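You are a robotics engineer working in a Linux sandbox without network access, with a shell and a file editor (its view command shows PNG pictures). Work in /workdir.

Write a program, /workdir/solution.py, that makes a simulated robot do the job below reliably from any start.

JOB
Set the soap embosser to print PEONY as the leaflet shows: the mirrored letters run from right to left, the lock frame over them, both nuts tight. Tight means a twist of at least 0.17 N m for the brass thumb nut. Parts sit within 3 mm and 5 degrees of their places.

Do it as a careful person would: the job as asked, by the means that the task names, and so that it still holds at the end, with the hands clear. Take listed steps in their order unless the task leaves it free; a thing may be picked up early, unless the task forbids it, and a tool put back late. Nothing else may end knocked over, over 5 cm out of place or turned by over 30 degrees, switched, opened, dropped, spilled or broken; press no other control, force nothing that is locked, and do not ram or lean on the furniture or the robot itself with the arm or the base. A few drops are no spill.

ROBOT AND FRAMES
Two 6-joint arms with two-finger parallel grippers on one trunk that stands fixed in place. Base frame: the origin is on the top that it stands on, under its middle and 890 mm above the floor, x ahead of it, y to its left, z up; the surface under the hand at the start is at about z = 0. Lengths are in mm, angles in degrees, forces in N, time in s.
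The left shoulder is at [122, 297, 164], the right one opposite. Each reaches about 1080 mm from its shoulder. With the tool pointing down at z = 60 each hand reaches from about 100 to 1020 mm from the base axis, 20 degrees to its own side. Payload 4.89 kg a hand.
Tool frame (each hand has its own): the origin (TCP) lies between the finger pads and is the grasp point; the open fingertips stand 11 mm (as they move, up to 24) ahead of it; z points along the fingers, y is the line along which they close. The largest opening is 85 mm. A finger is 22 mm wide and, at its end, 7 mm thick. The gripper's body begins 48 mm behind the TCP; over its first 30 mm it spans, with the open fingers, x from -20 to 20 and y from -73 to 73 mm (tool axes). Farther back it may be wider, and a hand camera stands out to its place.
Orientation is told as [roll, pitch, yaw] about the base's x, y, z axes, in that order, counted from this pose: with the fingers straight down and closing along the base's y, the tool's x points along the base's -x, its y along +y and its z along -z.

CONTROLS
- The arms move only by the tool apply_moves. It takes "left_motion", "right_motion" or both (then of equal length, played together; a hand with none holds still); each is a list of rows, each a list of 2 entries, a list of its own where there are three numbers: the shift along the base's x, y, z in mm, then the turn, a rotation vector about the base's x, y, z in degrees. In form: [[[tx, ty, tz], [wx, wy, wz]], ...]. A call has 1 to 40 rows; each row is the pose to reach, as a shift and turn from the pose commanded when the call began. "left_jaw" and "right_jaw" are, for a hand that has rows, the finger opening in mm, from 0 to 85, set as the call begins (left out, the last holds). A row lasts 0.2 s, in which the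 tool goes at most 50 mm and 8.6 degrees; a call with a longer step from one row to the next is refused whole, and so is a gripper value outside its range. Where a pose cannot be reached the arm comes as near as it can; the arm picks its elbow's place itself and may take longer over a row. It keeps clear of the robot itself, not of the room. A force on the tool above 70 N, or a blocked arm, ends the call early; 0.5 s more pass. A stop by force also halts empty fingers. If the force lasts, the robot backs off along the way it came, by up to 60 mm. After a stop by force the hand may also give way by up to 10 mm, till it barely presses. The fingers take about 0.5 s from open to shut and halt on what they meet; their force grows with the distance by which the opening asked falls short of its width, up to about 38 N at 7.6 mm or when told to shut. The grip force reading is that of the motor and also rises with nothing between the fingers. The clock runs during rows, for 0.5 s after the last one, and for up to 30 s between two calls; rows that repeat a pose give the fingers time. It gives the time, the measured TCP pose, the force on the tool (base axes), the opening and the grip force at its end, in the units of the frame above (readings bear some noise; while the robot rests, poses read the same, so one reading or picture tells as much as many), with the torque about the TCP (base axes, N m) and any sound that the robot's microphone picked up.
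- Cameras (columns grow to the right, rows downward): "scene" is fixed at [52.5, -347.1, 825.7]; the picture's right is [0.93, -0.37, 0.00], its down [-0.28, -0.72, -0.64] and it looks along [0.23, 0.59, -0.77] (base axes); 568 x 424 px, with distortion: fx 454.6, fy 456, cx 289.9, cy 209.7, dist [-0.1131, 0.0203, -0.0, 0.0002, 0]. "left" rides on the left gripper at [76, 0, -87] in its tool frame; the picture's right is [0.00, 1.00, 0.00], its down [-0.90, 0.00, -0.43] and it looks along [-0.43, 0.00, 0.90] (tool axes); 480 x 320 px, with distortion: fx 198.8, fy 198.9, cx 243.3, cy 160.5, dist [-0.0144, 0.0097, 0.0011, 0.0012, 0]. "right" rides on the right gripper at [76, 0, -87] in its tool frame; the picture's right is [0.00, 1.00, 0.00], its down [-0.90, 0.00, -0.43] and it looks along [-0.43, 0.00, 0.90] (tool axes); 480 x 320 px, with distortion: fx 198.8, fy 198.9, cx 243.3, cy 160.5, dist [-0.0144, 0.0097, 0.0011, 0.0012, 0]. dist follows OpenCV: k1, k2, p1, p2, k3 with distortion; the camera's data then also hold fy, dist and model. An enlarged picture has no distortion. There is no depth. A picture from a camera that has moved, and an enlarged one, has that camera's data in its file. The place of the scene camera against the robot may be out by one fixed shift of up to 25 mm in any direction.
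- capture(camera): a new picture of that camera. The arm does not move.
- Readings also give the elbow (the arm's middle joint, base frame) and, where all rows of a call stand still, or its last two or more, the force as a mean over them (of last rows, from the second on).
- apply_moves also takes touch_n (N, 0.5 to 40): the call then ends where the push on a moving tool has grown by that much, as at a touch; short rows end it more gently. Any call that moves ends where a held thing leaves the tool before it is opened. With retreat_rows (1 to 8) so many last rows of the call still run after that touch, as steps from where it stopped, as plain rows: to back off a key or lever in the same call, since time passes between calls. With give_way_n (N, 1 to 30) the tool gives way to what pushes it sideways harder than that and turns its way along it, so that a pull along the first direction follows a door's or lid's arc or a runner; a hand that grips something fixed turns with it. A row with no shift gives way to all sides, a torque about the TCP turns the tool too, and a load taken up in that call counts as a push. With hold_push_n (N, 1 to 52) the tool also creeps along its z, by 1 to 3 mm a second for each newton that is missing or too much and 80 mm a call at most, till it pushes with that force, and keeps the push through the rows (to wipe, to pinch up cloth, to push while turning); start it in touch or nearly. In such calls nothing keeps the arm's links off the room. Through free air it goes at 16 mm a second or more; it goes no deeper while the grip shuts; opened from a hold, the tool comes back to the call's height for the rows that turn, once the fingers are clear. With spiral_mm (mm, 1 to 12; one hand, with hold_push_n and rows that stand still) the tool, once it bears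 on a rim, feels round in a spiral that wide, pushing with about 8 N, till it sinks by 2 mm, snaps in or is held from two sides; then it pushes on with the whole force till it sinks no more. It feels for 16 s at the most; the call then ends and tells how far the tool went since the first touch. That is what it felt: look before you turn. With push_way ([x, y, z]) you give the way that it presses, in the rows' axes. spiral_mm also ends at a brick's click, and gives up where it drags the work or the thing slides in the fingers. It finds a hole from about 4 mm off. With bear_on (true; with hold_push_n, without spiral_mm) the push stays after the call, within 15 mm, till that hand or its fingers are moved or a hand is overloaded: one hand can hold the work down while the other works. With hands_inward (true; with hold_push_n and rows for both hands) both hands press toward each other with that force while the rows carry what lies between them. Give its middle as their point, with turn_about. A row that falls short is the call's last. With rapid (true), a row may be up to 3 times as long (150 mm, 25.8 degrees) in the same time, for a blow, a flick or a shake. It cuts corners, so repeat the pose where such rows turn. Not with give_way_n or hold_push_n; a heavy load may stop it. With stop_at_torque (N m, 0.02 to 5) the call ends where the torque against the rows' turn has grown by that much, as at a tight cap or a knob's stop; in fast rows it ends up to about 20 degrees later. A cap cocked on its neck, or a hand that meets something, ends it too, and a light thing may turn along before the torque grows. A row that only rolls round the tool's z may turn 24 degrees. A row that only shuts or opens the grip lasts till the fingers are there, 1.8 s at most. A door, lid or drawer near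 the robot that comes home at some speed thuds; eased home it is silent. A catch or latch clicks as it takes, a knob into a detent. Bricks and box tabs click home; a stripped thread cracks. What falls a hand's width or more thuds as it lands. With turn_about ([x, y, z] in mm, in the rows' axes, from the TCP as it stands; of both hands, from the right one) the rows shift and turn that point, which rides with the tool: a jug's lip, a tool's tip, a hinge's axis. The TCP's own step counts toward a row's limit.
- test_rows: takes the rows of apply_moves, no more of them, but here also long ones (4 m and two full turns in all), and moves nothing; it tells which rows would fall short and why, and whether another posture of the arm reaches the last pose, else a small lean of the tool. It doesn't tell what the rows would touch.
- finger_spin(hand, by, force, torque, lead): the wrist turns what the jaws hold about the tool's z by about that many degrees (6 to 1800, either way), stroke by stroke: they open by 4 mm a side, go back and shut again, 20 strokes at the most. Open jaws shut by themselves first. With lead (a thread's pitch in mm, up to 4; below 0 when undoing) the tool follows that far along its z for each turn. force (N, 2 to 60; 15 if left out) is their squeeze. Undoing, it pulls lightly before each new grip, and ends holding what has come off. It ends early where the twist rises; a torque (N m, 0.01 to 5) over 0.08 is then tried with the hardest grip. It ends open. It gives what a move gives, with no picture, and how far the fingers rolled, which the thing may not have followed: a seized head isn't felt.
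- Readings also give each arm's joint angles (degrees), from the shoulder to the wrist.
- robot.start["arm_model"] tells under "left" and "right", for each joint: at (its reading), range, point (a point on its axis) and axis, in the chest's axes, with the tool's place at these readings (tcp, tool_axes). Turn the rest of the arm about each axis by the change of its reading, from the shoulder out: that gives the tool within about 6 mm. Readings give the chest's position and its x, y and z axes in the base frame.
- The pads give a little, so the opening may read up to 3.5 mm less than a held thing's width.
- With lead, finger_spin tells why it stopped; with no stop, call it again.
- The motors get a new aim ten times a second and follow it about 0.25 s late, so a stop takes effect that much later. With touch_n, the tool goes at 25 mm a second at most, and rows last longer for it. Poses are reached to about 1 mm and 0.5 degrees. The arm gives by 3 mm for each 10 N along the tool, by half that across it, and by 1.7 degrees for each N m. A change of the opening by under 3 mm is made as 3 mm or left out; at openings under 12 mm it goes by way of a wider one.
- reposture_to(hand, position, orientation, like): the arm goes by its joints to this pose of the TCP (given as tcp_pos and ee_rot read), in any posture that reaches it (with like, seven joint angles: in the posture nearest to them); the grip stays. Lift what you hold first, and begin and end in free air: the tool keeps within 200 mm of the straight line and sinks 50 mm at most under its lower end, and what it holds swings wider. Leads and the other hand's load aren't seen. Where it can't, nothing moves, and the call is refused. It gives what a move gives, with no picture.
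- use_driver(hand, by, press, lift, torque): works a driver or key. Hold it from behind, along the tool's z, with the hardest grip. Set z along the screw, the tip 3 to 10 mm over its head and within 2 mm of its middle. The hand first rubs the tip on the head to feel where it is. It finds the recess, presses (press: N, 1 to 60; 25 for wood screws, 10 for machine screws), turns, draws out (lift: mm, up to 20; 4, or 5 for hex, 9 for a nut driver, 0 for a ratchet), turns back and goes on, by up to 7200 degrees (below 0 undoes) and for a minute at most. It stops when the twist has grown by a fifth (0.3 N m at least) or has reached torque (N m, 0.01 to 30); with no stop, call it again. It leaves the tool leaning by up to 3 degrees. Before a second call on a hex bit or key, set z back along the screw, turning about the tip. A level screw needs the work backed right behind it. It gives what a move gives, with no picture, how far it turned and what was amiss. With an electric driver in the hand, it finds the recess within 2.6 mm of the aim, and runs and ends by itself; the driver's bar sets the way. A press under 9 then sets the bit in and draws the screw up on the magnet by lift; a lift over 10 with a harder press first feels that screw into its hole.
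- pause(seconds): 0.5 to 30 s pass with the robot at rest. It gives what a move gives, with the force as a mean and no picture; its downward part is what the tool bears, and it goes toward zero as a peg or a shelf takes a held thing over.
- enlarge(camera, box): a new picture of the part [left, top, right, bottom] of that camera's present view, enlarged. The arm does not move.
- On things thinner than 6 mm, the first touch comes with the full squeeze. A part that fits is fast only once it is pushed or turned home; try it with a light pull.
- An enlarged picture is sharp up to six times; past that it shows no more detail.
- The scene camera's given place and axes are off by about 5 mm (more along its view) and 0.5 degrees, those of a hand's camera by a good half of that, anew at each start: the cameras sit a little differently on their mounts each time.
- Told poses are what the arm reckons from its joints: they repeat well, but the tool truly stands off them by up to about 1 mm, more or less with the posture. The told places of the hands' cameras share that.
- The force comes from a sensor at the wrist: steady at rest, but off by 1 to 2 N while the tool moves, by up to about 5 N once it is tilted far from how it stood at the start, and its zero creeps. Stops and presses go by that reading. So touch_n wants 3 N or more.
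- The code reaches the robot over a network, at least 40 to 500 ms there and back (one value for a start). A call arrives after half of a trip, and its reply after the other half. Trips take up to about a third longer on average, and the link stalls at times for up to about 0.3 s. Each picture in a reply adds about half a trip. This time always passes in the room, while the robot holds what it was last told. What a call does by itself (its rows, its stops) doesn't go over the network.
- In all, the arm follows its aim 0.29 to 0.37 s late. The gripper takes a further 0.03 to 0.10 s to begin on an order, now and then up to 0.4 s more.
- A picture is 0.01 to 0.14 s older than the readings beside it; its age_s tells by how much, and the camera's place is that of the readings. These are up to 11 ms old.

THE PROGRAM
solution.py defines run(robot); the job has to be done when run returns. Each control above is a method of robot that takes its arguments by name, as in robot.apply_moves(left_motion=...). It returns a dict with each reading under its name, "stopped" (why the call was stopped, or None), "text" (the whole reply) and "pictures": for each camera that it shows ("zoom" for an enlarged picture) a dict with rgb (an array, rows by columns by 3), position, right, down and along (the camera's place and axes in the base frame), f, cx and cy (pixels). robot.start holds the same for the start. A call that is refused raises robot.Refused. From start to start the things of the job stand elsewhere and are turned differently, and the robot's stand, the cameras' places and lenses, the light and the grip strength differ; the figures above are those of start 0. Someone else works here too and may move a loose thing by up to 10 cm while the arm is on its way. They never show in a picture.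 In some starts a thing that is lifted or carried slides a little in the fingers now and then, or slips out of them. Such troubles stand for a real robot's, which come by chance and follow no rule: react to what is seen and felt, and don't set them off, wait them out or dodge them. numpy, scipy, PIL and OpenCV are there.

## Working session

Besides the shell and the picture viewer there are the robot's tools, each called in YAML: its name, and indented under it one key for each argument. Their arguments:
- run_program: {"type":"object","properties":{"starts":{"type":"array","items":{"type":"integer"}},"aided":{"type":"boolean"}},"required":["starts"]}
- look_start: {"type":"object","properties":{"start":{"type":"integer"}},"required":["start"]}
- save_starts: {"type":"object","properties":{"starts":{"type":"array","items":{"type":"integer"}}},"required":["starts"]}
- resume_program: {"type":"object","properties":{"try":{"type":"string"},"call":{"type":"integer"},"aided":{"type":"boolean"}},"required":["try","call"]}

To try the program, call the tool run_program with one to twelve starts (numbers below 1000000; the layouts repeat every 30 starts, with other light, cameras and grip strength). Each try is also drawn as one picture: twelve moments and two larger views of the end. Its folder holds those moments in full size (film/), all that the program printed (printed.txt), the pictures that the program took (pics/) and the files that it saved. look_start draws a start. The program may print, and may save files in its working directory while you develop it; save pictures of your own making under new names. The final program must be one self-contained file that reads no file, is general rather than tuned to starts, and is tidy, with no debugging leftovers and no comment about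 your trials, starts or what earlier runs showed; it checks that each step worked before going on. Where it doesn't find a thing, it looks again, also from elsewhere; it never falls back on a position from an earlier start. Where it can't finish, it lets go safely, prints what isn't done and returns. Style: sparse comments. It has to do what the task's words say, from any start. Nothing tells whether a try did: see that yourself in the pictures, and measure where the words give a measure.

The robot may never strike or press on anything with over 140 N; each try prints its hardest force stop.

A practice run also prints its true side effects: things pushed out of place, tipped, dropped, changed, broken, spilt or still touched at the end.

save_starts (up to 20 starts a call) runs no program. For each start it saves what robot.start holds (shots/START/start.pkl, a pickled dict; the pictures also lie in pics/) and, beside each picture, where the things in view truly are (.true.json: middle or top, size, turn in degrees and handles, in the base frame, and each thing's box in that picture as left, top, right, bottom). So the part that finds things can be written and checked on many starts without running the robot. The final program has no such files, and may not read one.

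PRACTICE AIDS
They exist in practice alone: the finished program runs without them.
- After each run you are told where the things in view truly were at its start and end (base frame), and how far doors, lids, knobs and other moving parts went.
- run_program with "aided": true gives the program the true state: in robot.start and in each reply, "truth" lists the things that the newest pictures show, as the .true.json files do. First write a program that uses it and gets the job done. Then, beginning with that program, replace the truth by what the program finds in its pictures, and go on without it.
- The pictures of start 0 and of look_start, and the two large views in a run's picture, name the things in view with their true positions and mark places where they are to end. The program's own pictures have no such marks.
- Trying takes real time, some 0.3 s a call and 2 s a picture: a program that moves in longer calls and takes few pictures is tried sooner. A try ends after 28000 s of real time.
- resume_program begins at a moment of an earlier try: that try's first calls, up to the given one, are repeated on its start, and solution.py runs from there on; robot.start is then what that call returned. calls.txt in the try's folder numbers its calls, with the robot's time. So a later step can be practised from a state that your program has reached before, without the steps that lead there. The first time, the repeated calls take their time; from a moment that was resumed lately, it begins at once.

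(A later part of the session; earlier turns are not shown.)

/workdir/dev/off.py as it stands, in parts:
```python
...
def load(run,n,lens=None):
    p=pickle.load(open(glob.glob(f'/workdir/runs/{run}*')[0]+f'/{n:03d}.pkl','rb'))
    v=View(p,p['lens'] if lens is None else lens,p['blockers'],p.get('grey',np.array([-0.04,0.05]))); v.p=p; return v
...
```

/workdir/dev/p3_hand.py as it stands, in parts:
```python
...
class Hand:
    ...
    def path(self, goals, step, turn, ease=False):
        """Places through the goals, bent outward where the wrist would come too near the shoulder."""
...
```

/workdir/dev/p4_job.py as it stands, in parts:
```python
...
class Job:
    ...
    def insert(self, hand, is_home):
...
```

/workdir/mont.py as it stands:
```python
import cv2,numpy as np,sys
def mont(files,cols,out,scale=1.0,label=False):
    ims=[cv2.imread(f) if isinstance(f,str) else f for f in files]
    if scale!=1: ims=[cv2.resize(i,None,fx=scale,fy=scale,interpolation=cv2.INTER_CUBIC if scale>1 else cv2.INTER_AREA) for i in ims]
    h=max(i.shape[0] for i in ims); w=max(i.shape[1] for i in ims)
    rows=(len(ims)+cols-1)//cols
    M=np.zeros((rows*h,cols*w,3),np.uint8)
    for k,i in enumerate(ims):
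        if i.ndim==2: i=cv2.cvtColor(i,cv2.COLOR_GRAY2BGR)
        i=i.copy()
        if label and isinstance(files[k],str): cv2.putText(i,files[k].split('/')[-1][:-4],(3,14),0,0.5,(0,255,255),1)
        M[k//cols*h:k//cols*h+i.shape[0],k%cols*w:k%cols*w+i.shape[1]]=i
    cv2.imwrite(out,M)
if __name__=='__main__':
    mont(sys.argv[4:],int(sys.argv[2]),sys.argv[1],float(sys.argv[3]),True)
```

View /workdir/runs/037_start77/film.png

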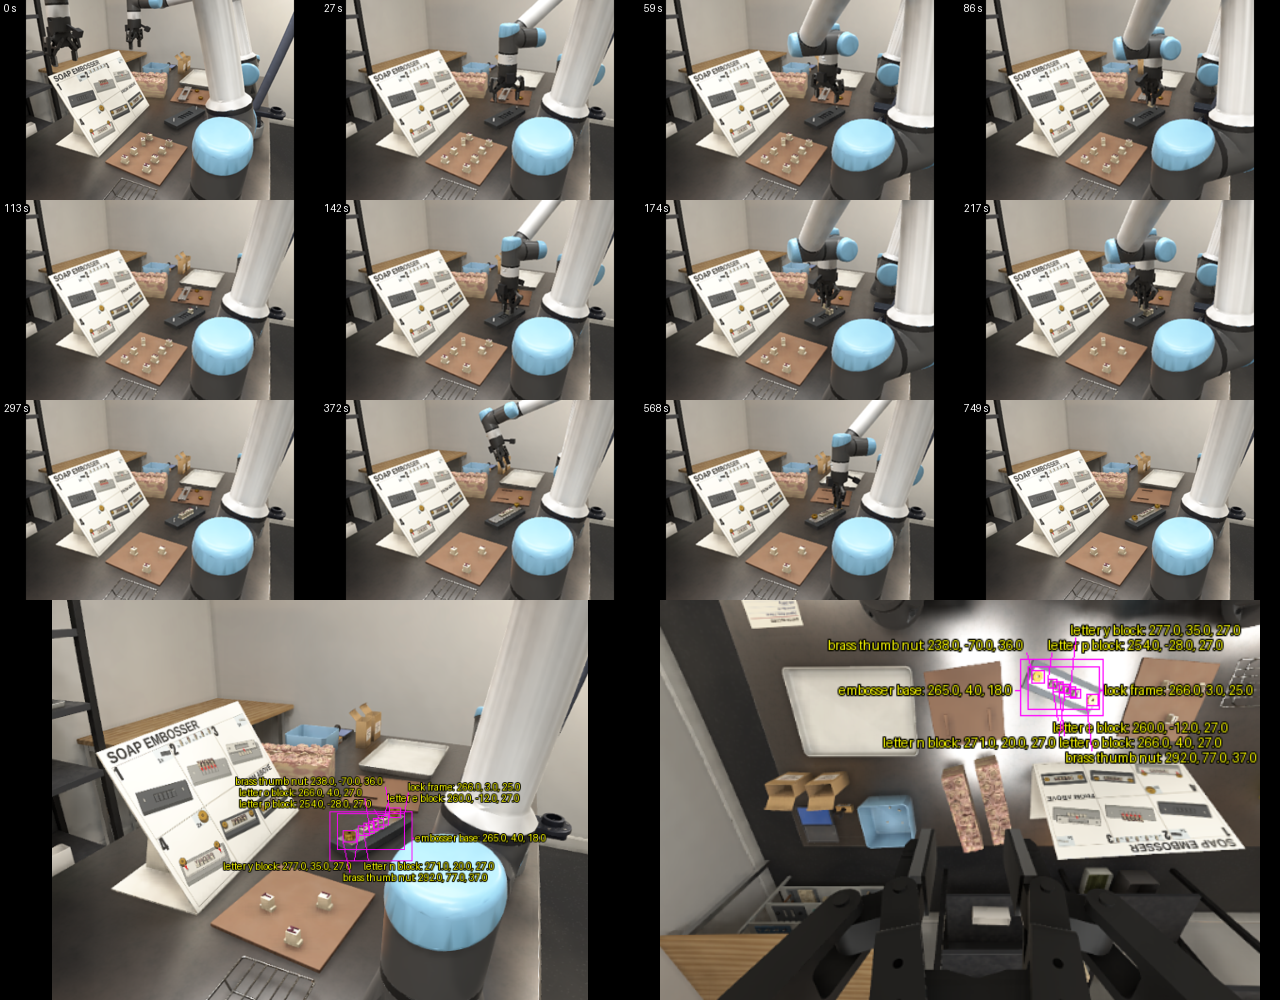

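```bash
cd /workdir; ls runs/037_start78/pics | tail -8; ls runs/037_start78/pics | wc -l; ls pics | head -30; cat dev/sh.py; cat dev/off.py; cat dev/lg.sh
```

```text
299_zoom.json
299_zoom.png
301_zoom.json
301_zoom.png
307_zoom.json
307_zoom.png
309_zoom.json
309_zoom.png
162
b.png
m.png
m1.png
# usage: sh.py rundir cols scale n1 n2 ... (a-b ranges); writes pics/m.png
import sys,pickle,glob,cv2,numpy as np,os
sys.path.insert(0,'/workdir')
from mont import mont
d=glob.glob('/workdir/runs/'+sys.argv[1]+'*')[0]; cols,sc=int(sys.argv[2]),float(sys.argv[3]); ims=[]
ns=[]
for a in sys.argv[4:]:
    if '-' in a: x,y=a.split('-'); ns+=range(int(x),int(y)+1)
    else: ns.append(int(a))
for n in ns:
    f=f'{d}/{n:03d}.pkl'
    if not os.path.exists(f): continue
    p=pickle.load(open(f,'rb')); im=cv2.resize(p['rgb'][:,:,::-1],None,fx=sc,fy=sc,interpolation=cv2.INTER_CUBIC if sc>1 else cv2.INTER_AREA).copy()
    if 'marks' in p and not os.environ.get('PLAIN'):
        for (u,w),ok in zip(*p['marks']):
            u,w=int(round((u+.5)*sc-.5)),int(round((w+.5)*sc-.5))
            if 0<=u<im.shape[1] and 0<=w<im.shape[0]: im[w,u]=(0,255,0) if ok else (0,0,255)
    cv2.putText(im,str(n),(3,14),0,0.55,(0,255,255),1); ims.append(im)
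mont(ims,cols,'/workdir/pics/m.png',1)
import pickle,glob,time,sys
for p in ('p1_model','p2_vision','p3_hand','p4_job'): exec(open(f'/workdir/dev/{p}.py').read())
np.set_printoptions(precision=2,suppress=True,linewidth=200)
sys.path.insert(0,'/workdir'); from mont import mont
def load(run,n,lens=None):
    p=pickle.load(open(glob.glob(f'/workdir/runs/{run}*')[0]+f'/{n:03d}.pkl','rb'))
    v=View(p,p['lens'] if lens is None else lens,p['blockers'],p.get('grey',np.array([-0.04,0.05]))); v.p=p; return v
def fm(a):
    e = Rotation.from_matrix(a[:3, :3]).as_euler('xyz', degrees=True)
    return '<%.2f %.2f %.2f | %.2f %.2f %.2f>' % (*a[:3, 3], *e[::-1])
def draw(v,model,T,sc=2):
    im=cv2.resize(v.rgb.astype(np.uint8)[:,:,::-1],None,fx=sc,fy=sc,interpolation=cv2.INTER_CUBIC)
    local=model(apply(inv(T),v.eye)); P=apply(T,local[:,:3]); s=v.sees(P)
    for (u,w),ok in zip(v.project(P),s): cv2.circle(im,(int(round(sc*(u+.5)-.5)),int(round(sc*(w+.5)-.5))),1 if sc>1.5 else 0,(0,255,0) if ok else (0,0,255),-1)
    return im
#!/bin/bash
# usage: lg.sh run from-pattern nlines [exclude]
grep -vE "spots|at grasp|held |   read|sight_base|truth in hand|lowered|STATE${4:+|$4}" /workdir/runs/$1*/log.txt | grep -A$3 -m1 -E "$2" | sed -E 's/identify letter /id /; s/identify nut at the . end/id nut/; s/(\.[0-9])[0-9]([ >])/\1\2/g; s/ -?0\.0 -?0\.0>/>/g; s/^\[([0-9]+) [0-9]+s /[\1 /' | grep -vE "id .* 0\.[0-4][0-9]? ?(vetoed)?$" | cut -c1-140
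```

```bash
cd /workdir; for s in 5 8; do echo "=== $s"; grep -n "DROP\|TRUTH\|TROUBLE\|set down\|spots" runs/036_start$s/log.txt | cut -c1-230 | head -50; done
```

```text
=== 5
10:[32 78s p15] TROUBLE it is not where it was
18:[47 111s p21] DROP letter P 0 <-194.32 -11.48 50.35 | 1.37 -0.10 -0.20>
19:[49 112s p22] TROUBLE dropped on purpose
44:[62 119s p33] spots 0.07 <218.00 96.80 8.00 | 90.00 0.00 0.00> 0.09 <234.00 194.80 8.00 | -90.00 0.00 0.00> 0.12 <212.00 114.80 8.00 | -90.00 0.00 0.00> 0.19 <190.00 192.80 8.00 | -90.00 0.00 0.00> 0.24 <352.00 266.80 8.00 | 90
47:[65 159s p34] TROUBLE it is not where it was
155:[121 333s p77] spots 0.14 <368.00 476.00 8.00 | 90.00 0.00 0.00> 0.19 <348.00 484.00 8.00 | -90.00 0.00 0.00> 0.19 <368.00 412.00 8.00 | 90.00 0.00 0.00> 0.23 <190.00 242.00 8.00 | -90.00 0.00 0.00> 0.23 <240.00 214.00 8.00 | 
161:[132 376s p78] set down <349.34 492.80 31.96 | -83.30 85.47 6.88> 19.30
238:[178 503s p110] spots 0.11 <334.00 270.00 8.00 | 90.00 0.00 0.00> 0.12 <190.00 238.00 8.00 | -90.00 0.00 0.00> 0.14 <336.00 270.00 8.00 | -90.00 0.00 0.00> 0.17 <320.00 324.00 8.00 | -90.00 0.00 0.00> 0.20 <218.00 214.00 8.00 
241:[182 533s p111] TROUBLE the fingers met something on the way down
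480:[280 821s p194] TROUBLE it was not found
755:[391 1203s p290] TROUBLE it was not found
=== 8
39:[84 149s p29] DROP letter O 3 <-106.85 10.58 49.99 | 6.05 -0.10 0.20>
40:[86 150s p30] TROUBLE dropped on purpose
127:[122 214s p62] spots 0.09 <202.00 395.60 8.00 | -90.00 0.00 0.00> 0.10 <344.00 355.60 8.00 | 90.00 0.00 0.00> 0.10 <286.00 229.60 8.00 | 90.00 0.00 0.00> 0.11 <352.00 223.60 8.00 | 90.00 0.00 0.00> 0.12 <354.00 347.60 8.00 | -
130:[124 239s p63] TROUBLE it is not where it was
143:[134 248s p71] spots 0.07 <192.00 65.00 8.00 | 90.00 0.00 0.00> 0.12 <286.00 227.00 8.00 | 90.00 0.00 0.00> 0.14 <190.00 171.00 8.00 | -90.00 0.00 0.00> 0.15 <242.00 231.00 8.00 | 90.00 0.00 0.00> 0.15 <202.00 69.00 8.00 | -90
147:[141 279s p73] TROUBLE the fingers met something on the way down
260:[197 408s p117] spots 0.10 <286.00 229.50 8.00 | 90.00 0.00 0.00> 0.10 <352.00 227.50 8.00 | 90.00 0.00 0.00> 0.10 <354.00 349.50 8.00 | -90.00 0.00 0.00> 0.11 <200.00 397.50 8.00 | -90.00 0.00 0.00> 0.12 <344.00 355.50 8.00 |
263:[199 426s p118] TROUBLE it is not where it was
282:[211 431s p127] spots 0.07 <192.00 51.50 8.00 | 90.00 0.00 0.00> 0.10 <210.00 51.50 8.00 | -90.00 0.00 0.00> 0.12 <286.00 227.50 8.00 | 90.00 0.00 0.00> 0.14 <240.00 231.50 8.00 | 90.00 0.00 0.00> 0.15 <242.00 225.50 8.00 | -9
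283:[211 431s p127] TROUBLE it is out of reach
555:[319 722s p221] TROUBLE it was not found
749:[402 988s p292] spots 0.07 <192.00 51.20 8.00 | 90.00 0.00 0.00> 0.10 <208.00 53.20 8.00 | -90.00 0.00 0.00> 0.12 <286.00 227.20 8.00 | 90.00 0.00 0.00> 0.13 <240.00 233.20 8.00 | 90.00 0.00 0.00> 0.14 <242.00 225.20 8.00 | -9
752:[408 1027s p293] TROUBLE the fingers met something on the way down
```

```bash
cd /workdir; python - <<'E'
import cv2,glob,sys
sys.path.insert(0,'/workdir')
from mont import mont
ims=[]
for s in (77,78,80,81,83,84,85,88,60,65):
    fs=sorted(glob.glob(f'runs/037_start{s}/pics/*_zoom.png'))
    im=cv2.imread(fs[-1]); im=cv2.resize(im,(420,280)); cv2.putText(im,str(s),(3,14),0,0.55,(0,255,255),1); ims.append(im)
mont(ims,3,'/workdir/pics/m.png',1)
E
```

```text
(no output)
```

View /workdir/pics/m.png

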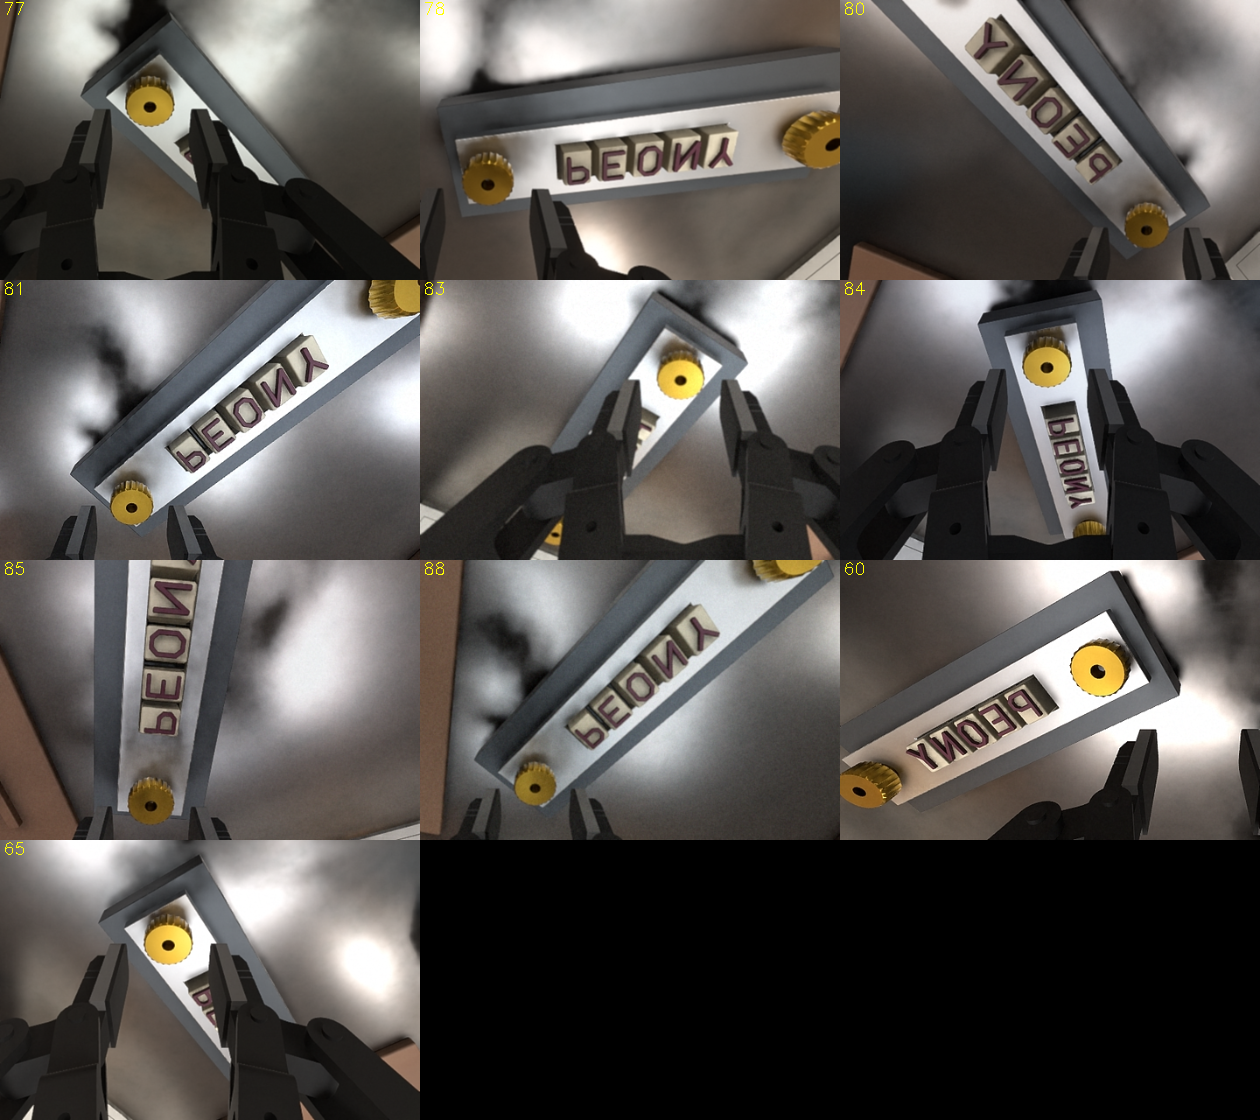

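```bash
cd /workdir; ls runs | head -12; ls runs/001*/pics | head -20; python - <<'E'
import json
t=json.load(open('/workdir/shots/0/pics/000_scene.true.json')) if __import__('os').path.exists('/workdir/shots/0/pics/000_scene.true.json') else None
print(str(t)[:2500])
E
ls shots/0 shots/0/pics
```

```text
002_start1
004_start3
005_start3
006_start3
007_start3
008_start3
009_start1
010_start5
011_start3
012_start3
013_start3
014_start3
{'time_s': 0.0, 'things': [{'name': 'embosser base', 'centre': [273.0, 97.0, 18.0], 'size': [200.0, 70.0, 36.0], 'yaw': -159.0, 'tilt': 0, 'foot_top_z': [0.0, 36.0], 'box': [263, 241, 357, 323]}, {'name': 'letter p block', 'centre': [344.0, 330.0, 21.0], 'size': [14.0, 26.0, 27.0], 'yaw': -86.0, 'tilt': 0, 'foot_top_z': [8.0, 35.0], 'box': [293, 183, 306, 196]}, {'name': 'letter e block', 'centre': [289.0, 413.0, 21.0], 'size': [14.0, 26.0, 27.0], 'yaw': 25.0, 'tilt': 0, 'foot_top_z': [8.0, 35.0], 'box': [261, 165, 272, 180]}, {'name': 'letter o block', 'centre': [275.0, 337.0, 21.0], 'size': [14.0, 26.0, 27.0], 'yaw': -45.0, 'tilt': 0, 'foot_top_z': [8.0, 35.0], 'box': [267, 188, 277, 203]}, {'name': 'letter n block', 'centre': [337.0, 465.0, 21.0], 'size': [14.0, 26.0, 27.0], 'yaw': 176.0, 'tilt': 0, 'foot_top_z': [8.0, 35.0], 'box': [273, 148, 281, 161]}, {'name': 'letter y block', 'centre': [339.0, 378.0, 21.0], 'size': [14.0, 26.0, 27.0], 'yaw': -82.0, 'tilt': 0, 'foot_top_z': [8.0, 35.0], 'box': [285, 170, 296, 183]}, {'name': 'lock frame', 'centre': [352.0, -109.0, 19.0], 'size': [184.0, 40.0, 8.0], 'yaw': -78.0, 'tilt': 0, 'foot_top_z': [15.0, 23.0], 'box': [355, 310, 425, 392]}, {'name': 'brass thumb nut', 'centre': [255.0, -88.0, 16.0], 'size': [25.0, 25.0, 15.0], 'yaw': -78.0, 'tilt': 0, 'foot_top_z': [8.0, 23.0], 'box': [335, 355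, 349, 370]}, {'name': 'brass thumb nut', 'centre': [299.0, -94.0, 16.0], 'size': [25.0, 25.0, 15.0], 'yaw': -155.0, 'tilt': 0, 'foot_top_z': [8.0, 23.0], 'box': [358, 349, 373, 365]}, {'name': 'letter t block', 'centre': [334.0, 426.0, 21.0], 'size': [14.0, 26.0, 27.0], 'yaw': -88.0, 'tilt': 0, 'foot_top_z': [8.0, 35.0], 'box': [276, 158, 287, 170]}, {'name': 'soap embosser leaflet', 'centre': [588.0, 263.0, 133.0], 'size': [420.0, 193.0, 265.0], 'yaw': -77.0, 'tilt': 0, 'foot_top_z': [0.0, 265.0], 'box': [319, 46, 501, 265]}, {'name': 'letter board', 'centre': [296.0, 398.0, 4.0], 'size': [200.0, 200.0, 8.0], 'yaw': -84.0, 'tilt': 0, 'foot_top_z': [0.0, 8.0], 'box': [230, 143, 327, 224]}, {'name': 'letter m block', 'centre': [249.0, 465.0, 21.0], 'size': [14.0, 26.0, 27.0], 'yaw': -81.0, 'tilt': 0, 'foot_top_z': [8.0, 35.0], 'box': [239, 156, 250, 169]}, {'name': 'letter l block', 'centre': [259.0, 370.0, 21.0], 'size': [14.0, 26.0, 27.0], 'yaw': -82.0, 'tilt': 0, 'foot_top_z': [8.0, 35.0], 'box': [255, 181, 267, 195]}, {'name': 'soap loaf', 'centre': [579.0, -61.0, 49.0], 'size': [256.0, 63.0, 98.0], 'yaw': 14.0, 'ti
shots/0:
pics
start.pkl

shots/0/pics:
000_left.json
000_left.png
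000_left.true.json
000_right.json
000_right.png
000_right.true.json
000_scene.json
000_scene.png
000_scene.true.jsonls: cannot access 'runs/001*/pics': No such file or directory
```

look_start:
  start: 18

```text
t: 0.0
left_tcp_pos: [526.8, 192.9, 324.8]
left_ee_rot: [0.0, 0.0, 0.0]
left_force: [0.0, 0.0, 0.0]
left_wrist_torque: [0.0, 0.0, 0.0]
left_finger_gap: 85.0
left_gripper_force: 0.1
left_joint angles: [11.0, 1.4, 0.0, 91.9, 93.2, 90.0, 10.9]
left_elbow: [69.1, 410.9, 589.1]
right_tcp_pos: [600.2, -303.5, 282.9]
right_ee_rot: [0.1, 0.0, -0.1]
right_force: [0.0, 0.0, 0.0]
right_wrist_torque: [0.0, 0.0, 0.0]
right_finger_gap: 85.0
right_gripper_force: 0.1
right_joint angles: [-1.9, 6.6, 0.0, 92.3, 98.9, 90.0, -1.8]
right_elbow: [109.0, -414.9, 585.9]
chest position: [0.1, 0.0, 164.0]
chest axes: [[1.0, -0.0002, 0.0], [0.0002, 1.0, 0.0], [0.0, 0.0, 1.0]]
pictures: runs/038_start18/pics/000_scene.png, runs/038_start18/pics/000_right.png, runs/038_start18/pics/000_left.png
```

View /workdir/runs/038_start18/pics/000_scene.png

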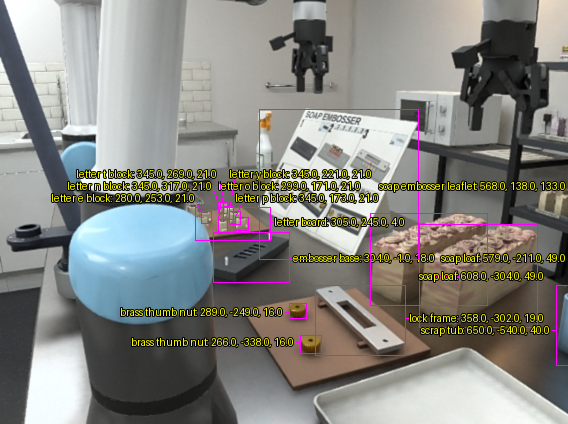

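```bash
cd /workdir; ls runs/002_start1 runs/002_start1/pics | head -60
```

```text
runs/002_start1:
pics

runs/002_start1/pics:
000_left.json
000_left.png
000_right.json
000_right.png
000_scene.json
000_scene.png
```

```bash
cd /workdir; for r in runs/00[3-9]*; do echo $r $(ls $r/pics | wc -l); done; ls runs/004_start3/pics | head -40; head -30 runs/004_start3/solution.py
```

```text
runs/004_start3 26
runs/005_start3 48
runs/006_start3 88
runs/007_start3 16
runs/008_start3 6
runs/009_start1 8
000_left.json
000_left.png
000_right.json
000_right.png
000_scene.json
000_scene.png
003_left.json
003_left.png
005_zoom.json
005_zoom.png
006_zoom.json
006_zoom.png
007_zoom.json
007_zoom.png
009_left.json
009_left.png
010_zoom.json
010_zoom.png
013_left.json
013_left.png
014_zoom.json
014_zoom.png
017_right.json
017_right.png
018_zoom.json
018_zoom.png
import numpy as np, cv2
from scipy.spatial.transform import Rotation as Ro
def run(robot):
    st=robot.start
    cmd={h:[np.array(st[h+'_tcp_pos'],float),Ro.from_euler('xyz',st[h+'_ee_rot'],degrees=True)] for h in('left','right')}
    def go(h,p,e=(0,0,0),**k):
        R=Ro.from_euler('xyz',e,degrees=True)
        d=np.array(p)-cmd[h][0]; w=(R*cmd[h][1].inv()).as_rotvec(degrees=True)
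        n=int(max(np.linalg.norm(d)/40,np.linalg.norm(w)/8))+1
        rows=[[list(d*i/n),list(w*i/n)] for i in range(1,n+1)]
        r=robot.apply_moves(**{h+'_motion':rows},**k)
        cmd[h]=[np.array(p,float),R]
        print(r['text']); print(list(r.keys()), list(r.get('pictures',{})))
        return r
    print(st['truth'][0])
    go('left',[400,220,300])
    go('left',[370,68,230],(0,-35,0))
    r=robot.capture(camera='left')
    print(r['text'])
    for box in ([120,0,360,160],[120,160,360,320],[120,80,360,240]):
        r=robot.enlarge(camera='left',box=box)
        print(r['text']); print({k:(v.shape if k=='rgb' else v) for k,v in r['pictures']['zoom'].items()})
    go('left',[305,195,130],(0,25,0))
    r=robot.capture(camera='left')
    r=robot.enlarge(camera='left',box=[120,60,360,260])
    go('left',[268,-15,130],(0,25,0))
    r=robot.capture(camera='left')
    r=robot.enlarge(camera='left',box=[120,60,360,260])
    go('right',[400,-350,300])
    go('right',[320,-350,130],(0,25,0))
```

```bash
cd /workdir; python - <<'E'
import cv2,sys
sys.path.insert(0,'/workdir')
from mont import mont
ims=[cv2.rotate(cv2.imread(f'runs/004_start3/pics/{n:03d}_zoom.png'),cv2.ROTATE_180) for n in (5,6,7,10)]
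mont(ims,2,'/workdir/pics/m.png',1)
E
```

```text
(no output)
```

View /workdir/pics/m.png

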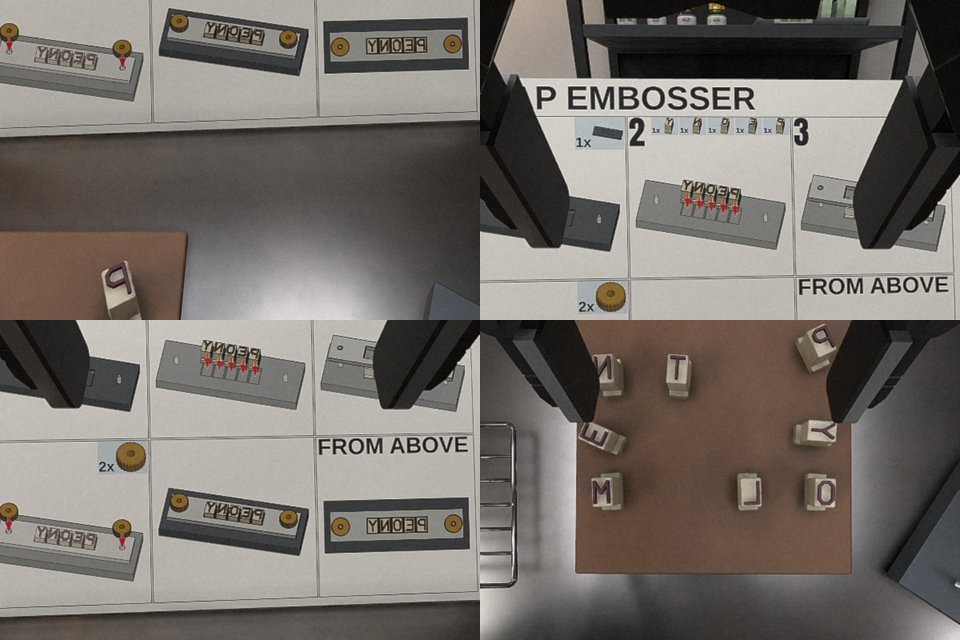

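```bash
cd /workdir; for s in 5 8 15 29 10 19 6 11; do echo "=== $s"; grep -n "DROP\|TRUTH\|TROUBLE\|set down" runs/036_start$s/log.txt | sed -E 's/^[0-9]+://; s/(\.[0-9])[0-9]([ >])/\1\2/g' | cut -c1-110 | head -34; done
```

```text
=== 5
[32 78s p15] TROUBLE it is not where it was
[47 111s p21] DROP letter P 0 <-194.3 -11.4 50.3 | 1.3 -0.1 -0.2>
[49 112s p22] TROUBLE dropped on purpose
[65 159s p34] TROUBLE it is not where it was
[132 376s p78] set down <349.3 492.8 31.9 | -83.3 85.4 6.8> 19.30
[182 533s p111] TROUBLE the fingers met something on the way down
[280 821s p194] TROUBLE it was not found
[391 1203s p290] TROUBLE it was not found
=== 8
[84 149s p29] DROP letter O 3 <-106.8 10.5 49.9 | 6.0 -0.1 0.2>
[86 150s p30] TROUBLE dropped on purpose
[124 239s p63] TROUBLE it is not where it was
[141 279s p73] TROUBLE the fingers met something on the way down
[199 426s p118] TROUBLE it is not where it was
[211 431s p127] TROUBLE it is out of reach
[319 722s p221] TROUBLE it was not found
[408 1027s p293] TROUBLE the fingers met something on the way down
=== 15
[91 199s p31] DROP letter O 2 <-174.5 -126.8 49.6 | 12.9 0.0 -0.1>
[93 200s p32] TROUBLE dropped on purpose
[112 242s p40] set down <224.4 23.3 13.6 | -89.7 84.9 0.5> 13.60
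[157 321s p54] DROP letter N 5 <-147.1 -32.2 50.7 | 19.3 -0.2 0.3>
[159 323s p55] TROUBLE dropped on purpose
[183 392s p74] TROUBLE it is not where it was
[195 413s p82] TROUBLE it is not where it was
[237 540s p115] TROUBLE the fingers met something on the way down
[266 590s p140] TROUBLE it is out of reach
[377 956s p234] TROUBLE it was not found
[449 1226s p293] TROUBLE the fingers met something on the way down
=== 29
[38 83s p15] DROP letter P 6 <-133.3 -49.6 49.6 | 94.0 -0.0 -0.0>
[40 84s p16] TROUBLE dropped on purpose
[52 106s p25] TROUBLE it is not where it was
[174 469s p129] TROUBLE it was not found
[270 773s p212] TROUBLE it was not found
[366 1125s p294] TROUBLE it was not found
=== 10
[69 134s p24] DROP letter E 5 <-99.1 -60.1 49.9 | 15.2 -0.1 0.3>
[71 135s p25] TROUBLE dropped on purpose
[188 336s p61] DROP lock frame 2 <212.9 196.1 49.5 | 37.0 0.3 0.2>
[190 338s p62] TROUBLE dropped on purpose
[202 354s p68] TROUBLE the fingers met something on the way down
[211 361s p74] TROUBLE it is out of reach
[221 374s p80] TROUBLE the fingers met something on the way down
[230 381s p86] TROUBLE it is out of reach
[240 394s p92] TROUBLE the fingers met something on the way down
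[249 401s p98] TROUBLE it is out of reach
[259 414s p104] TROUBLE the fingers met something on the way down
[268 421s p110] TROUBLE it is out of reach
=== 19
[60 126s p22] DROP letter E 0 <-179.4 -280.4 50.1 | -13.3 -0.1 -0.3>
[62 128s p23] TROUBLE dropped on purpose
[181 488s p127] TROUBLE it was not found
[278 806s p210] TROUBLE it was not found
[297 924s p219] TROUBLE it slipped out of the fingers
[317 977s p227] set down <237.9 121.0 19.8 | -90.7 85.2 -0.5> 18.80
[352 1057s p239] TROUBLE the fingers met something on the way down
[365 1084s p246] TROUBLE the fingers met something on the way down
[374 1089s p252] TROUBLE it is out of reach
[386 1132s p259] TROUBLE the fingers met something on the way down
[401 1163s p267] TROUBLE the fingers met something on the way down
[410 1168s p273] TROUBLE it is out of reach
[422 1207s p280] TROUBLE the fingers met something on the way down
[437 1238s p288] TROUBLE the fingers met something on the way down
[446 1243s p294] TROUBLE it is out of reach
=== 6
[64 142s p22] DROP letter E 0 <-324.6 60.5 49.6 | 65.4 -0.1 0.1>
[66 143s p23] TROUBLE dropped on purpose
[78 183s p29] TROUBLE it is not where it was
[198 453s p63] DROP lock frame 3 <286.3 -52.7 49.4 | -4.8 0.2 -0.3>
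[200 454s p64] TROUBLE dropped on purpose
[238 525s p77] DROP nut at the P end 4 <170.8 -33.4 49.8 | -23.8 -0.0 -0.0>
[240 527s p78] TROUBLE dropped on purpose
[277 595s p90] DROP nut at the Y end 0 <359.7 -34.6 50.8 | -60.1 0.0 0.1>
[279 596s p91] TROUBLE dropped on purpose
=== 11
[39 83s p15] DROP letter P 1 <44.7 152.1 49.6 | 81.2 0.1 0.3>
[41 84s p16] TROUBLE dropped on purpose
[153 307s p46] DROP letter N 8 <35.2 196.7 49.9 | 67.8 0.3 0.1>
[155 308s p47] TROUBLE dropped on purpose
[223 422s p69] DROP lock frame 1 <105.2 -317.1 49.7 | -78.9 0.2 -0.3>
[225 424s p70] TROUBLE dropped on purpose
[267 484s p83] DROP nut at the P end 1 <19.8 -258.4 49.8 | -51.2 0.1 0.1>
[269 485s p84] TROUBLE dropped on purpose
[287 522s p91] set down <206.0 109.5 13.7 | -88.7 85.0 1.1> 24.40
[307 569s p99] TROUBLE it slipped out of the fingers
[323 594s p109] TROUBLE the fingers met something on the way down
[364 667s p121] set down <273.9 -203.2 18.4 | 90.5 84.8 0.5> 24.10
[379 695s p126] DROP nut at the Y end 7 <-14.6 -184.8 49.7 | -26.1 -0.1 0.1>
[381 696s p127] TROUBLE dropped on purpose
[397 721s p134] TROUBLE the right arm did not get there: None
[401 727s p135] set down <233.5 7.6 2.8 | -37.5 0.1 -0.1> 24.10
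```

```bash
cd /workdir; python dev/sh.py 036_start5 3 0.87 22 33 34 77 78 111 && cp pics/m.png pics/m1.png; python dev/sh.py 036_start8 3 0.87 30 62 63 71 72 73; grep -n "hover\|grip " runs/036_start5/log.txt | sed -n 1,12p | cut -c1-200
```

```text
8:[30 70s p14] grip left 0.58 <349.58 270.51 42.27 | -90.36 0.00 -0.00> <307.48 65.66 48.20 | -95.37 0.00 0.00>
9:[32 78s p15] hover <349.57 267.46 8.00 | -90.36 0.00 0.00> 0.00
13:[40 86s p20] grip left 0.14 <316.44 294.09 42.20 | -94.07 -0.00 0.00> <307.48 65.66 48.20 | -95.37 0.00 0.00>
15:[42 102s p21] hover <317.11 291.02 8.07 | -94.27 0.00 -0.00> 0.97
45:[63 152s p33] grip right 3.10 <344.61 309.92 45.66 | -9.89 -25.00 0.00> <218.00 120.06 37.19 | 90.00 60.00 -0.00>
46:[65 159s p34] hover <362.10 307.36 0.05 | -8.74 -0.00 -0.00> 0.00
156:[122 352s p77] grip right 8.08 <312.60 319.14 35.45 | -74.71 -25.00 -0.00> <348.00 464.81 38.96 | -90.00 60.00 0.00>
157:[124 359s p78] hover <317.62 304.84 8.10 | -74.70 0.00 0.00> 0.95
239:[178 503s p110] grip left 2.43 <340.64 442.44 27.46 | 78.40 -25.00 0.00> <334.00 289.19 38.96 | 90.00 60.00 -0.00>
240:[180 528s p111] hover <344.69 457.27 -0.05 | 78.69 0.00 0.00> 0.81
```

View /workdir/pics/m1.png

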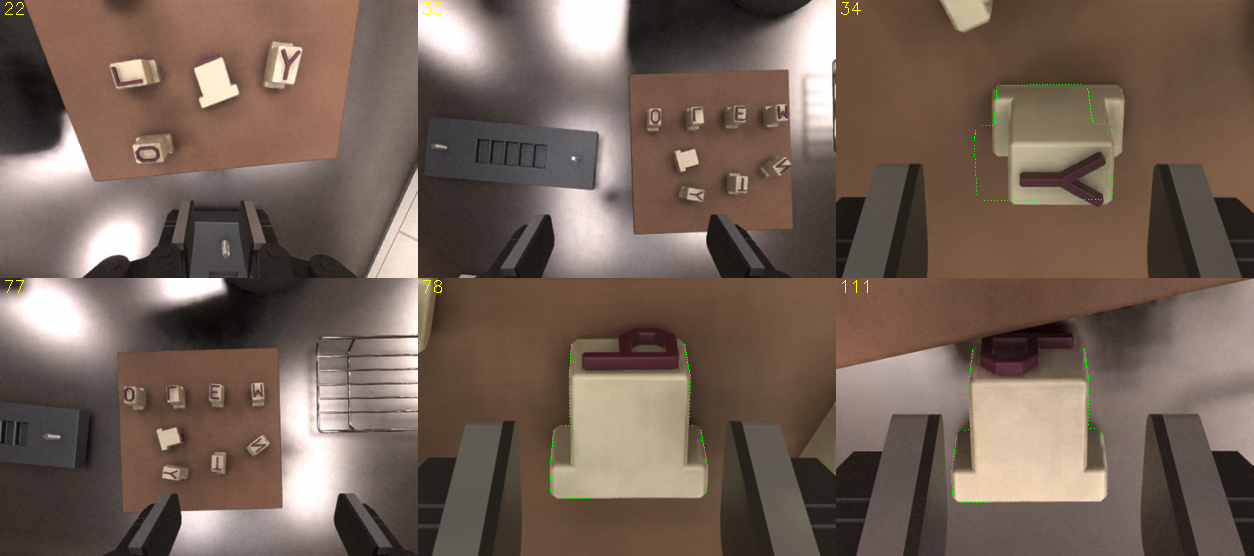

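View /workdir/pics/m.png

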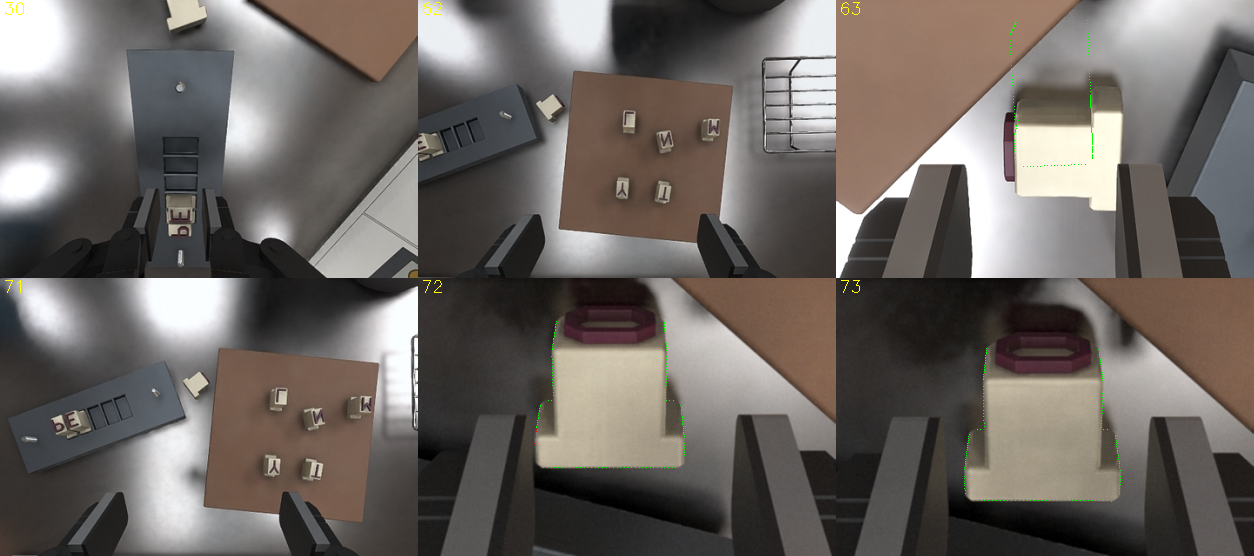

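```bash
cd /workdir; python dev/sh.py 036_start15 3 0.87 55 73 74 82 114 115 && cp pics/m.png pics/m1.png; python dev/sh.py 036_start29 3 0.87 16 17 18 19 24 25; dev/lg.sh 036_start29 DROP 40 | head -20
```

```text
[38 p15] DROP letter P 6 <-133.3 -49.6 49.6 | 94.0>
[40 p16] TROUBLE dropped on purpose
[49 p23] id P 1 <394.2 72.7 -0.0 | 57.9> 0.95
[50 p24] grip left 1.9 <386.1 59.8 27.3 | 57.9 -25.0 -0.0> <190.0 34.6 38.9 | -90.0 60.0 0.0>
[52 p25] hover <383.7 56.7 20.0 | 56.4> 0.00
[52 p25] TROUBLE it is not where it was
```

View /workdir/pics/m1.png

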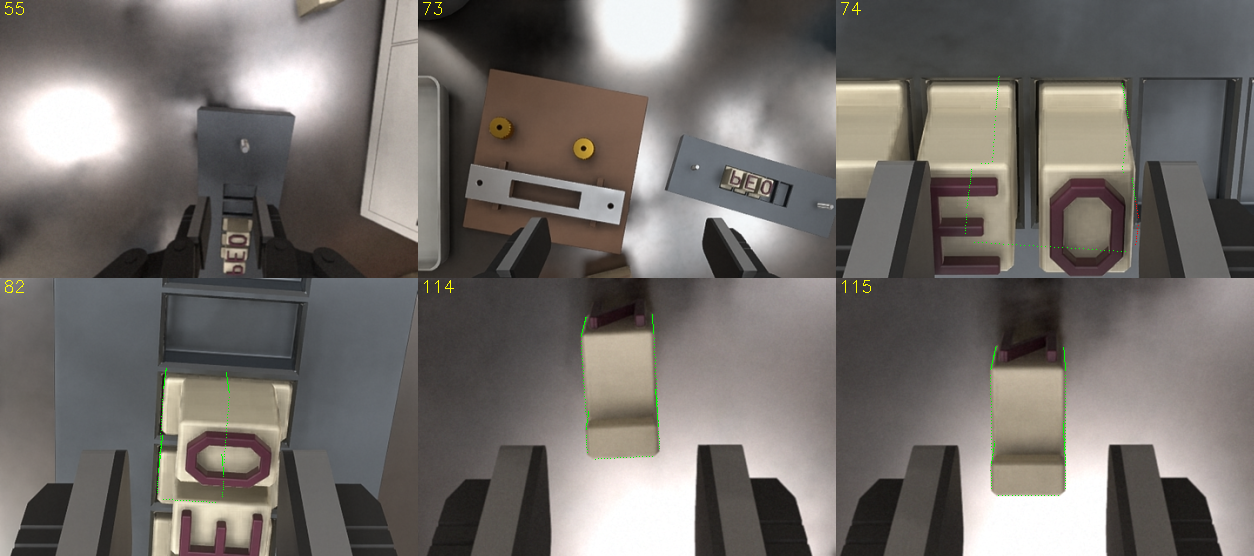

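View /workdir/pics/m.png

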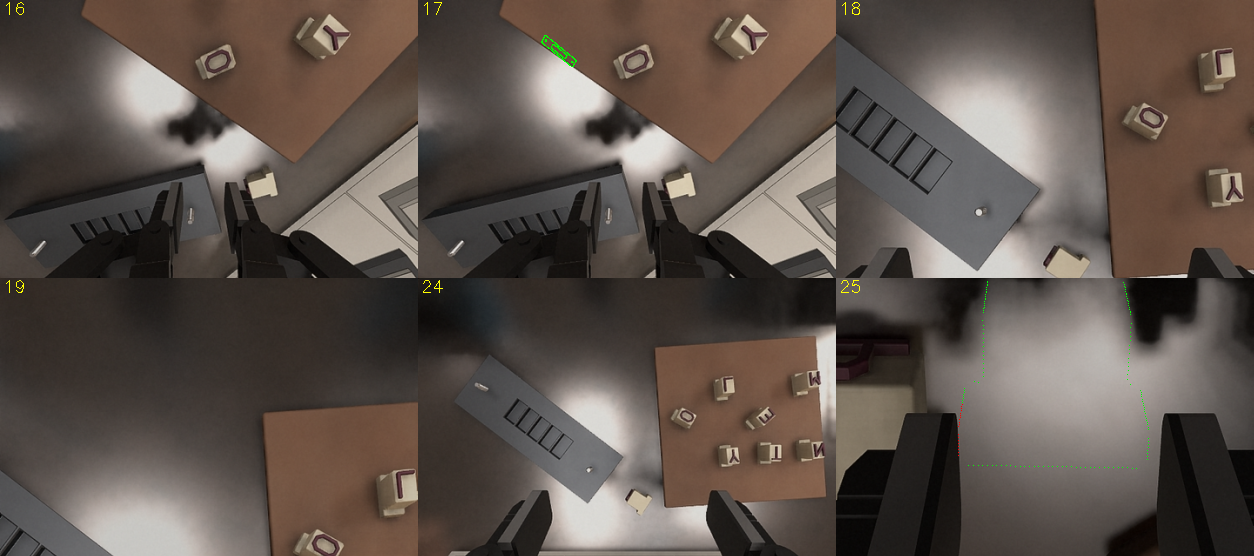

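```bash
cd /workdir; grep -n "p11[3-6]\]\|p29[0-3]\]\|p140\]" runs/036_start15/log.txt | grep -v "read\|spots" | sed -E 's/^[0-9]+://; s/(\.[0-9])[0-9]([ >])/\1\2/g' | cut -c1-170 | tail -22; echo; grep "p2[5-9]\]\|p3[0-9]\]" runs/036_start29/log.txt | grep -v "read\|spots" | sed -E 's/(\.[0-9])[0-9]([ >])/\1\2/g' | cut -c1-120 | head -40; python dev/sh.py 036_start10 3 0.87 62 67 68 && cp pics/m.png pics/m1.png; python dev/sh.py 036_start19 3 0.87 23 24 25 238 239 246
```

```text
[231 508s p113] refused left 7.8 <443.1 141.7 39.9 | -179.5 -25.0 0.0> <262.0 69.6 35.8 | 90.0 60.0 -0.0>
[231 508s p113] grip left 7.9 <443.1 141.7 39.9 | -179.5 -25.0 0.0> <236.0 139.9 35.8 | -90.0 60.0 0.0>
[233 534s p114] hover <434.2 139.6 0.0 | -176.3 0.0 0.0> 0.91
[235 536s p115] hover <434.3 139.6 -0.0 | -176.6 -0.0 0.0> 0.84
[237 540s p115] TROUBLE the fingers met something on the way down
[266 590s p140] TROUBLE it is out of reach
[443 1181s p290] identify letter N 0 <214.0 201.4 14.0 | 0.1 -0.0 -0.0> 0.00
[443 1181s p290] identify letter N 1 <216.2 202.1 8.0 | 2.2 0.0 -0.0> 0.00
[443 1181s p290] identify letter N 2 <207.3 201.5 0.0 | 1.0 -0.0 0.0> 0.00
[443 1181s p290] identify letter N 3 <215.8 201.5 8.0 | 0.5 -0.0 -0.0> 0.00
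[444 1181s p291] identify letter N 0 <417.1 142.4 19.9 | 2.4 -0.0 -0.0> 0.00
[444 1181s p291] identify letter N 1 <415.6 142.6 20.0 | 2.0 -0.0 -0.0> 0.00
[444 1181s p291] identify letter N 2 <434.5 139.6 -0.0 | -177.8 -0.0 -0.0> 0.91
[444 1181s p291] identify letter N 3 <422.7 138.9 19.9 | -88.1 0.0 0.0> 0.50
[445 1181s p292] grip left 7.3 <446.8 140.1 31.9 | -177.8 -25.0 -0.0> <232.0 3.9 35.8 | -90.0 60.0 0.0>
[447 1222s p293] hover <434.0 139.7 -0.0 | -176.6 -0.0 0.0> 0.83
[449 1226s p293] TROUBLE the fingers met something on the way down

[52 106s p25] hover <383.7 56.7 20.0 | 56.4 0.0 -0.0> 0.00
[52 106s p25] TROUBLE it is not where it was
[60 112s p30] identify letter P 0 <368.0 92.7 -0.0 | -1.0 -0.0 0.0> 0.00
[60 112s p30] identify letter P 1 <366.2 90.9 20.0 | -3.5 0.0 0.0> 0.00
[60 112s p30] identify letter P 2 <367.6 94.0 8.0 | 0.9 -0.0 0.0> 0.00
[60 112s p30] identify letter P 3 <367.0 89.7 -0.0 | -0.9 -0.0 0.0> 0.00
[61 112s p31] identify letter P 0 <365.8 90.9 8.0 | -2.2 -0.0 -0.0> 0.00
[61 112s p31] identify letter P 1 <365.6 92.0 0.0 | -7.5 -0.0 -0.0> 0.00
[61 112s p31] identify letter P 2 <363.8 92.2 20.0 | 1.1 -0.0 0.0> 0.00
[61 112s p31] identify letter P 3 <365.1 89.7 -0.0 | -2.0 -0.0 0.0> 0.00
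[62 112s p32] identify letter P 0 <363.5 49.0 -0.0 | 4.4 -0.0 0.0> 0.00
[62 112s p32] identify letter P 1 <362.7 49.6 8.0 | -6.1 -0.0 0.0> 0.00
[62 112s p32] identify letter P 2 <361.6 49.5 20.0 | -2.2 -0.0 0.0> 0.00
[62 112s p32] identify letter P 3 <364.1 50.0 0.0 | 0.5 0.0 -0.0> 0.00
[63 112s p33] identify letter P 0 <361.7 48.8 0.0 | -0.8 0.0 0.0> 0.00
[63 112s p33] identify letter P 1 <360.0 48.7 -0.0 | -0.9 -0.0 0.0> 0.00
[63 112s p33] identify letter P 2 <361.6 48.5 -0.0 | -2.0 -0.0 -0.0> 0.00
[63 112s p33] identify letter P 3 <361.9 51.7 -0.0 | 0.7 0.0 -0.0> 0.00
[64 112s p34] identify letter P 0 <392.8 114.5 8.0 | 3.8 -0.0 -0.0> 0.00
[64 112s p34] identify letter P 1 <396.8 116.1 0.0 | 3.9 -0.0 -0.0> 0.00
[64 112s p34] identify letter P 2 <397.8 113.3 0.0 | 2.7 -0.0 -0.0> 0.00
[64 112s p34] identify letter P 3 <397.7 117.2 0.0 | 1.2 -0.0 0.0> 0.00
[65 112s p35] identify letter P 0 <388.0 10.8 8.0 | 0.0 0.0 0.0> 0.00
[65 112s p35] identify letter P 1 <389.5 9.2 0.0 | -2.9 -0.0 0.0> 0.00
[65 112s p35] identify letter P 2 <388.0 10.8 8.0 | 0.0 0.0 0.0> 0.00
[65 112s p35] identify letter P 3 <387.9 8.3 -0.0 | 2.4 -0.0 -0.0> 0.00
[66 112s p36] identify letter P 0 <392.4 6.9 0.0 | -4.7 -0.0 0.0> 0.00
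[66 112s p36] identify letter P 1 <390.0 9.8 8.0 | 0.0 0.0 0.0> 0.00
[66 112s p36] identify letter P 2 <390.0 9.8 8.0 | 0.0 0.0 0.0> 0.00
[66 112s p36] identify letter P 3 <390.0 9.8 8.0 | 0.0 0.0 0.0> 0.00
[67 112s p37] identify letter P 0 <346.6 19.3 20.0 | 0.5 0.0 -0.0> 0.00
[67 112s p37] identify letter P 1 <345.0 16.8 8.0 | 0.0 0.0 0.0> 0.00
[67 112s p37] identify letter P 2 <344.0 12.6 0.0 | -1.2 -0.0 0.0> 0.00
[67 112s p37] identify letter P 3 <346.1 16.9 8.0 | 4.6 -0.0 0.0> 0.00
```

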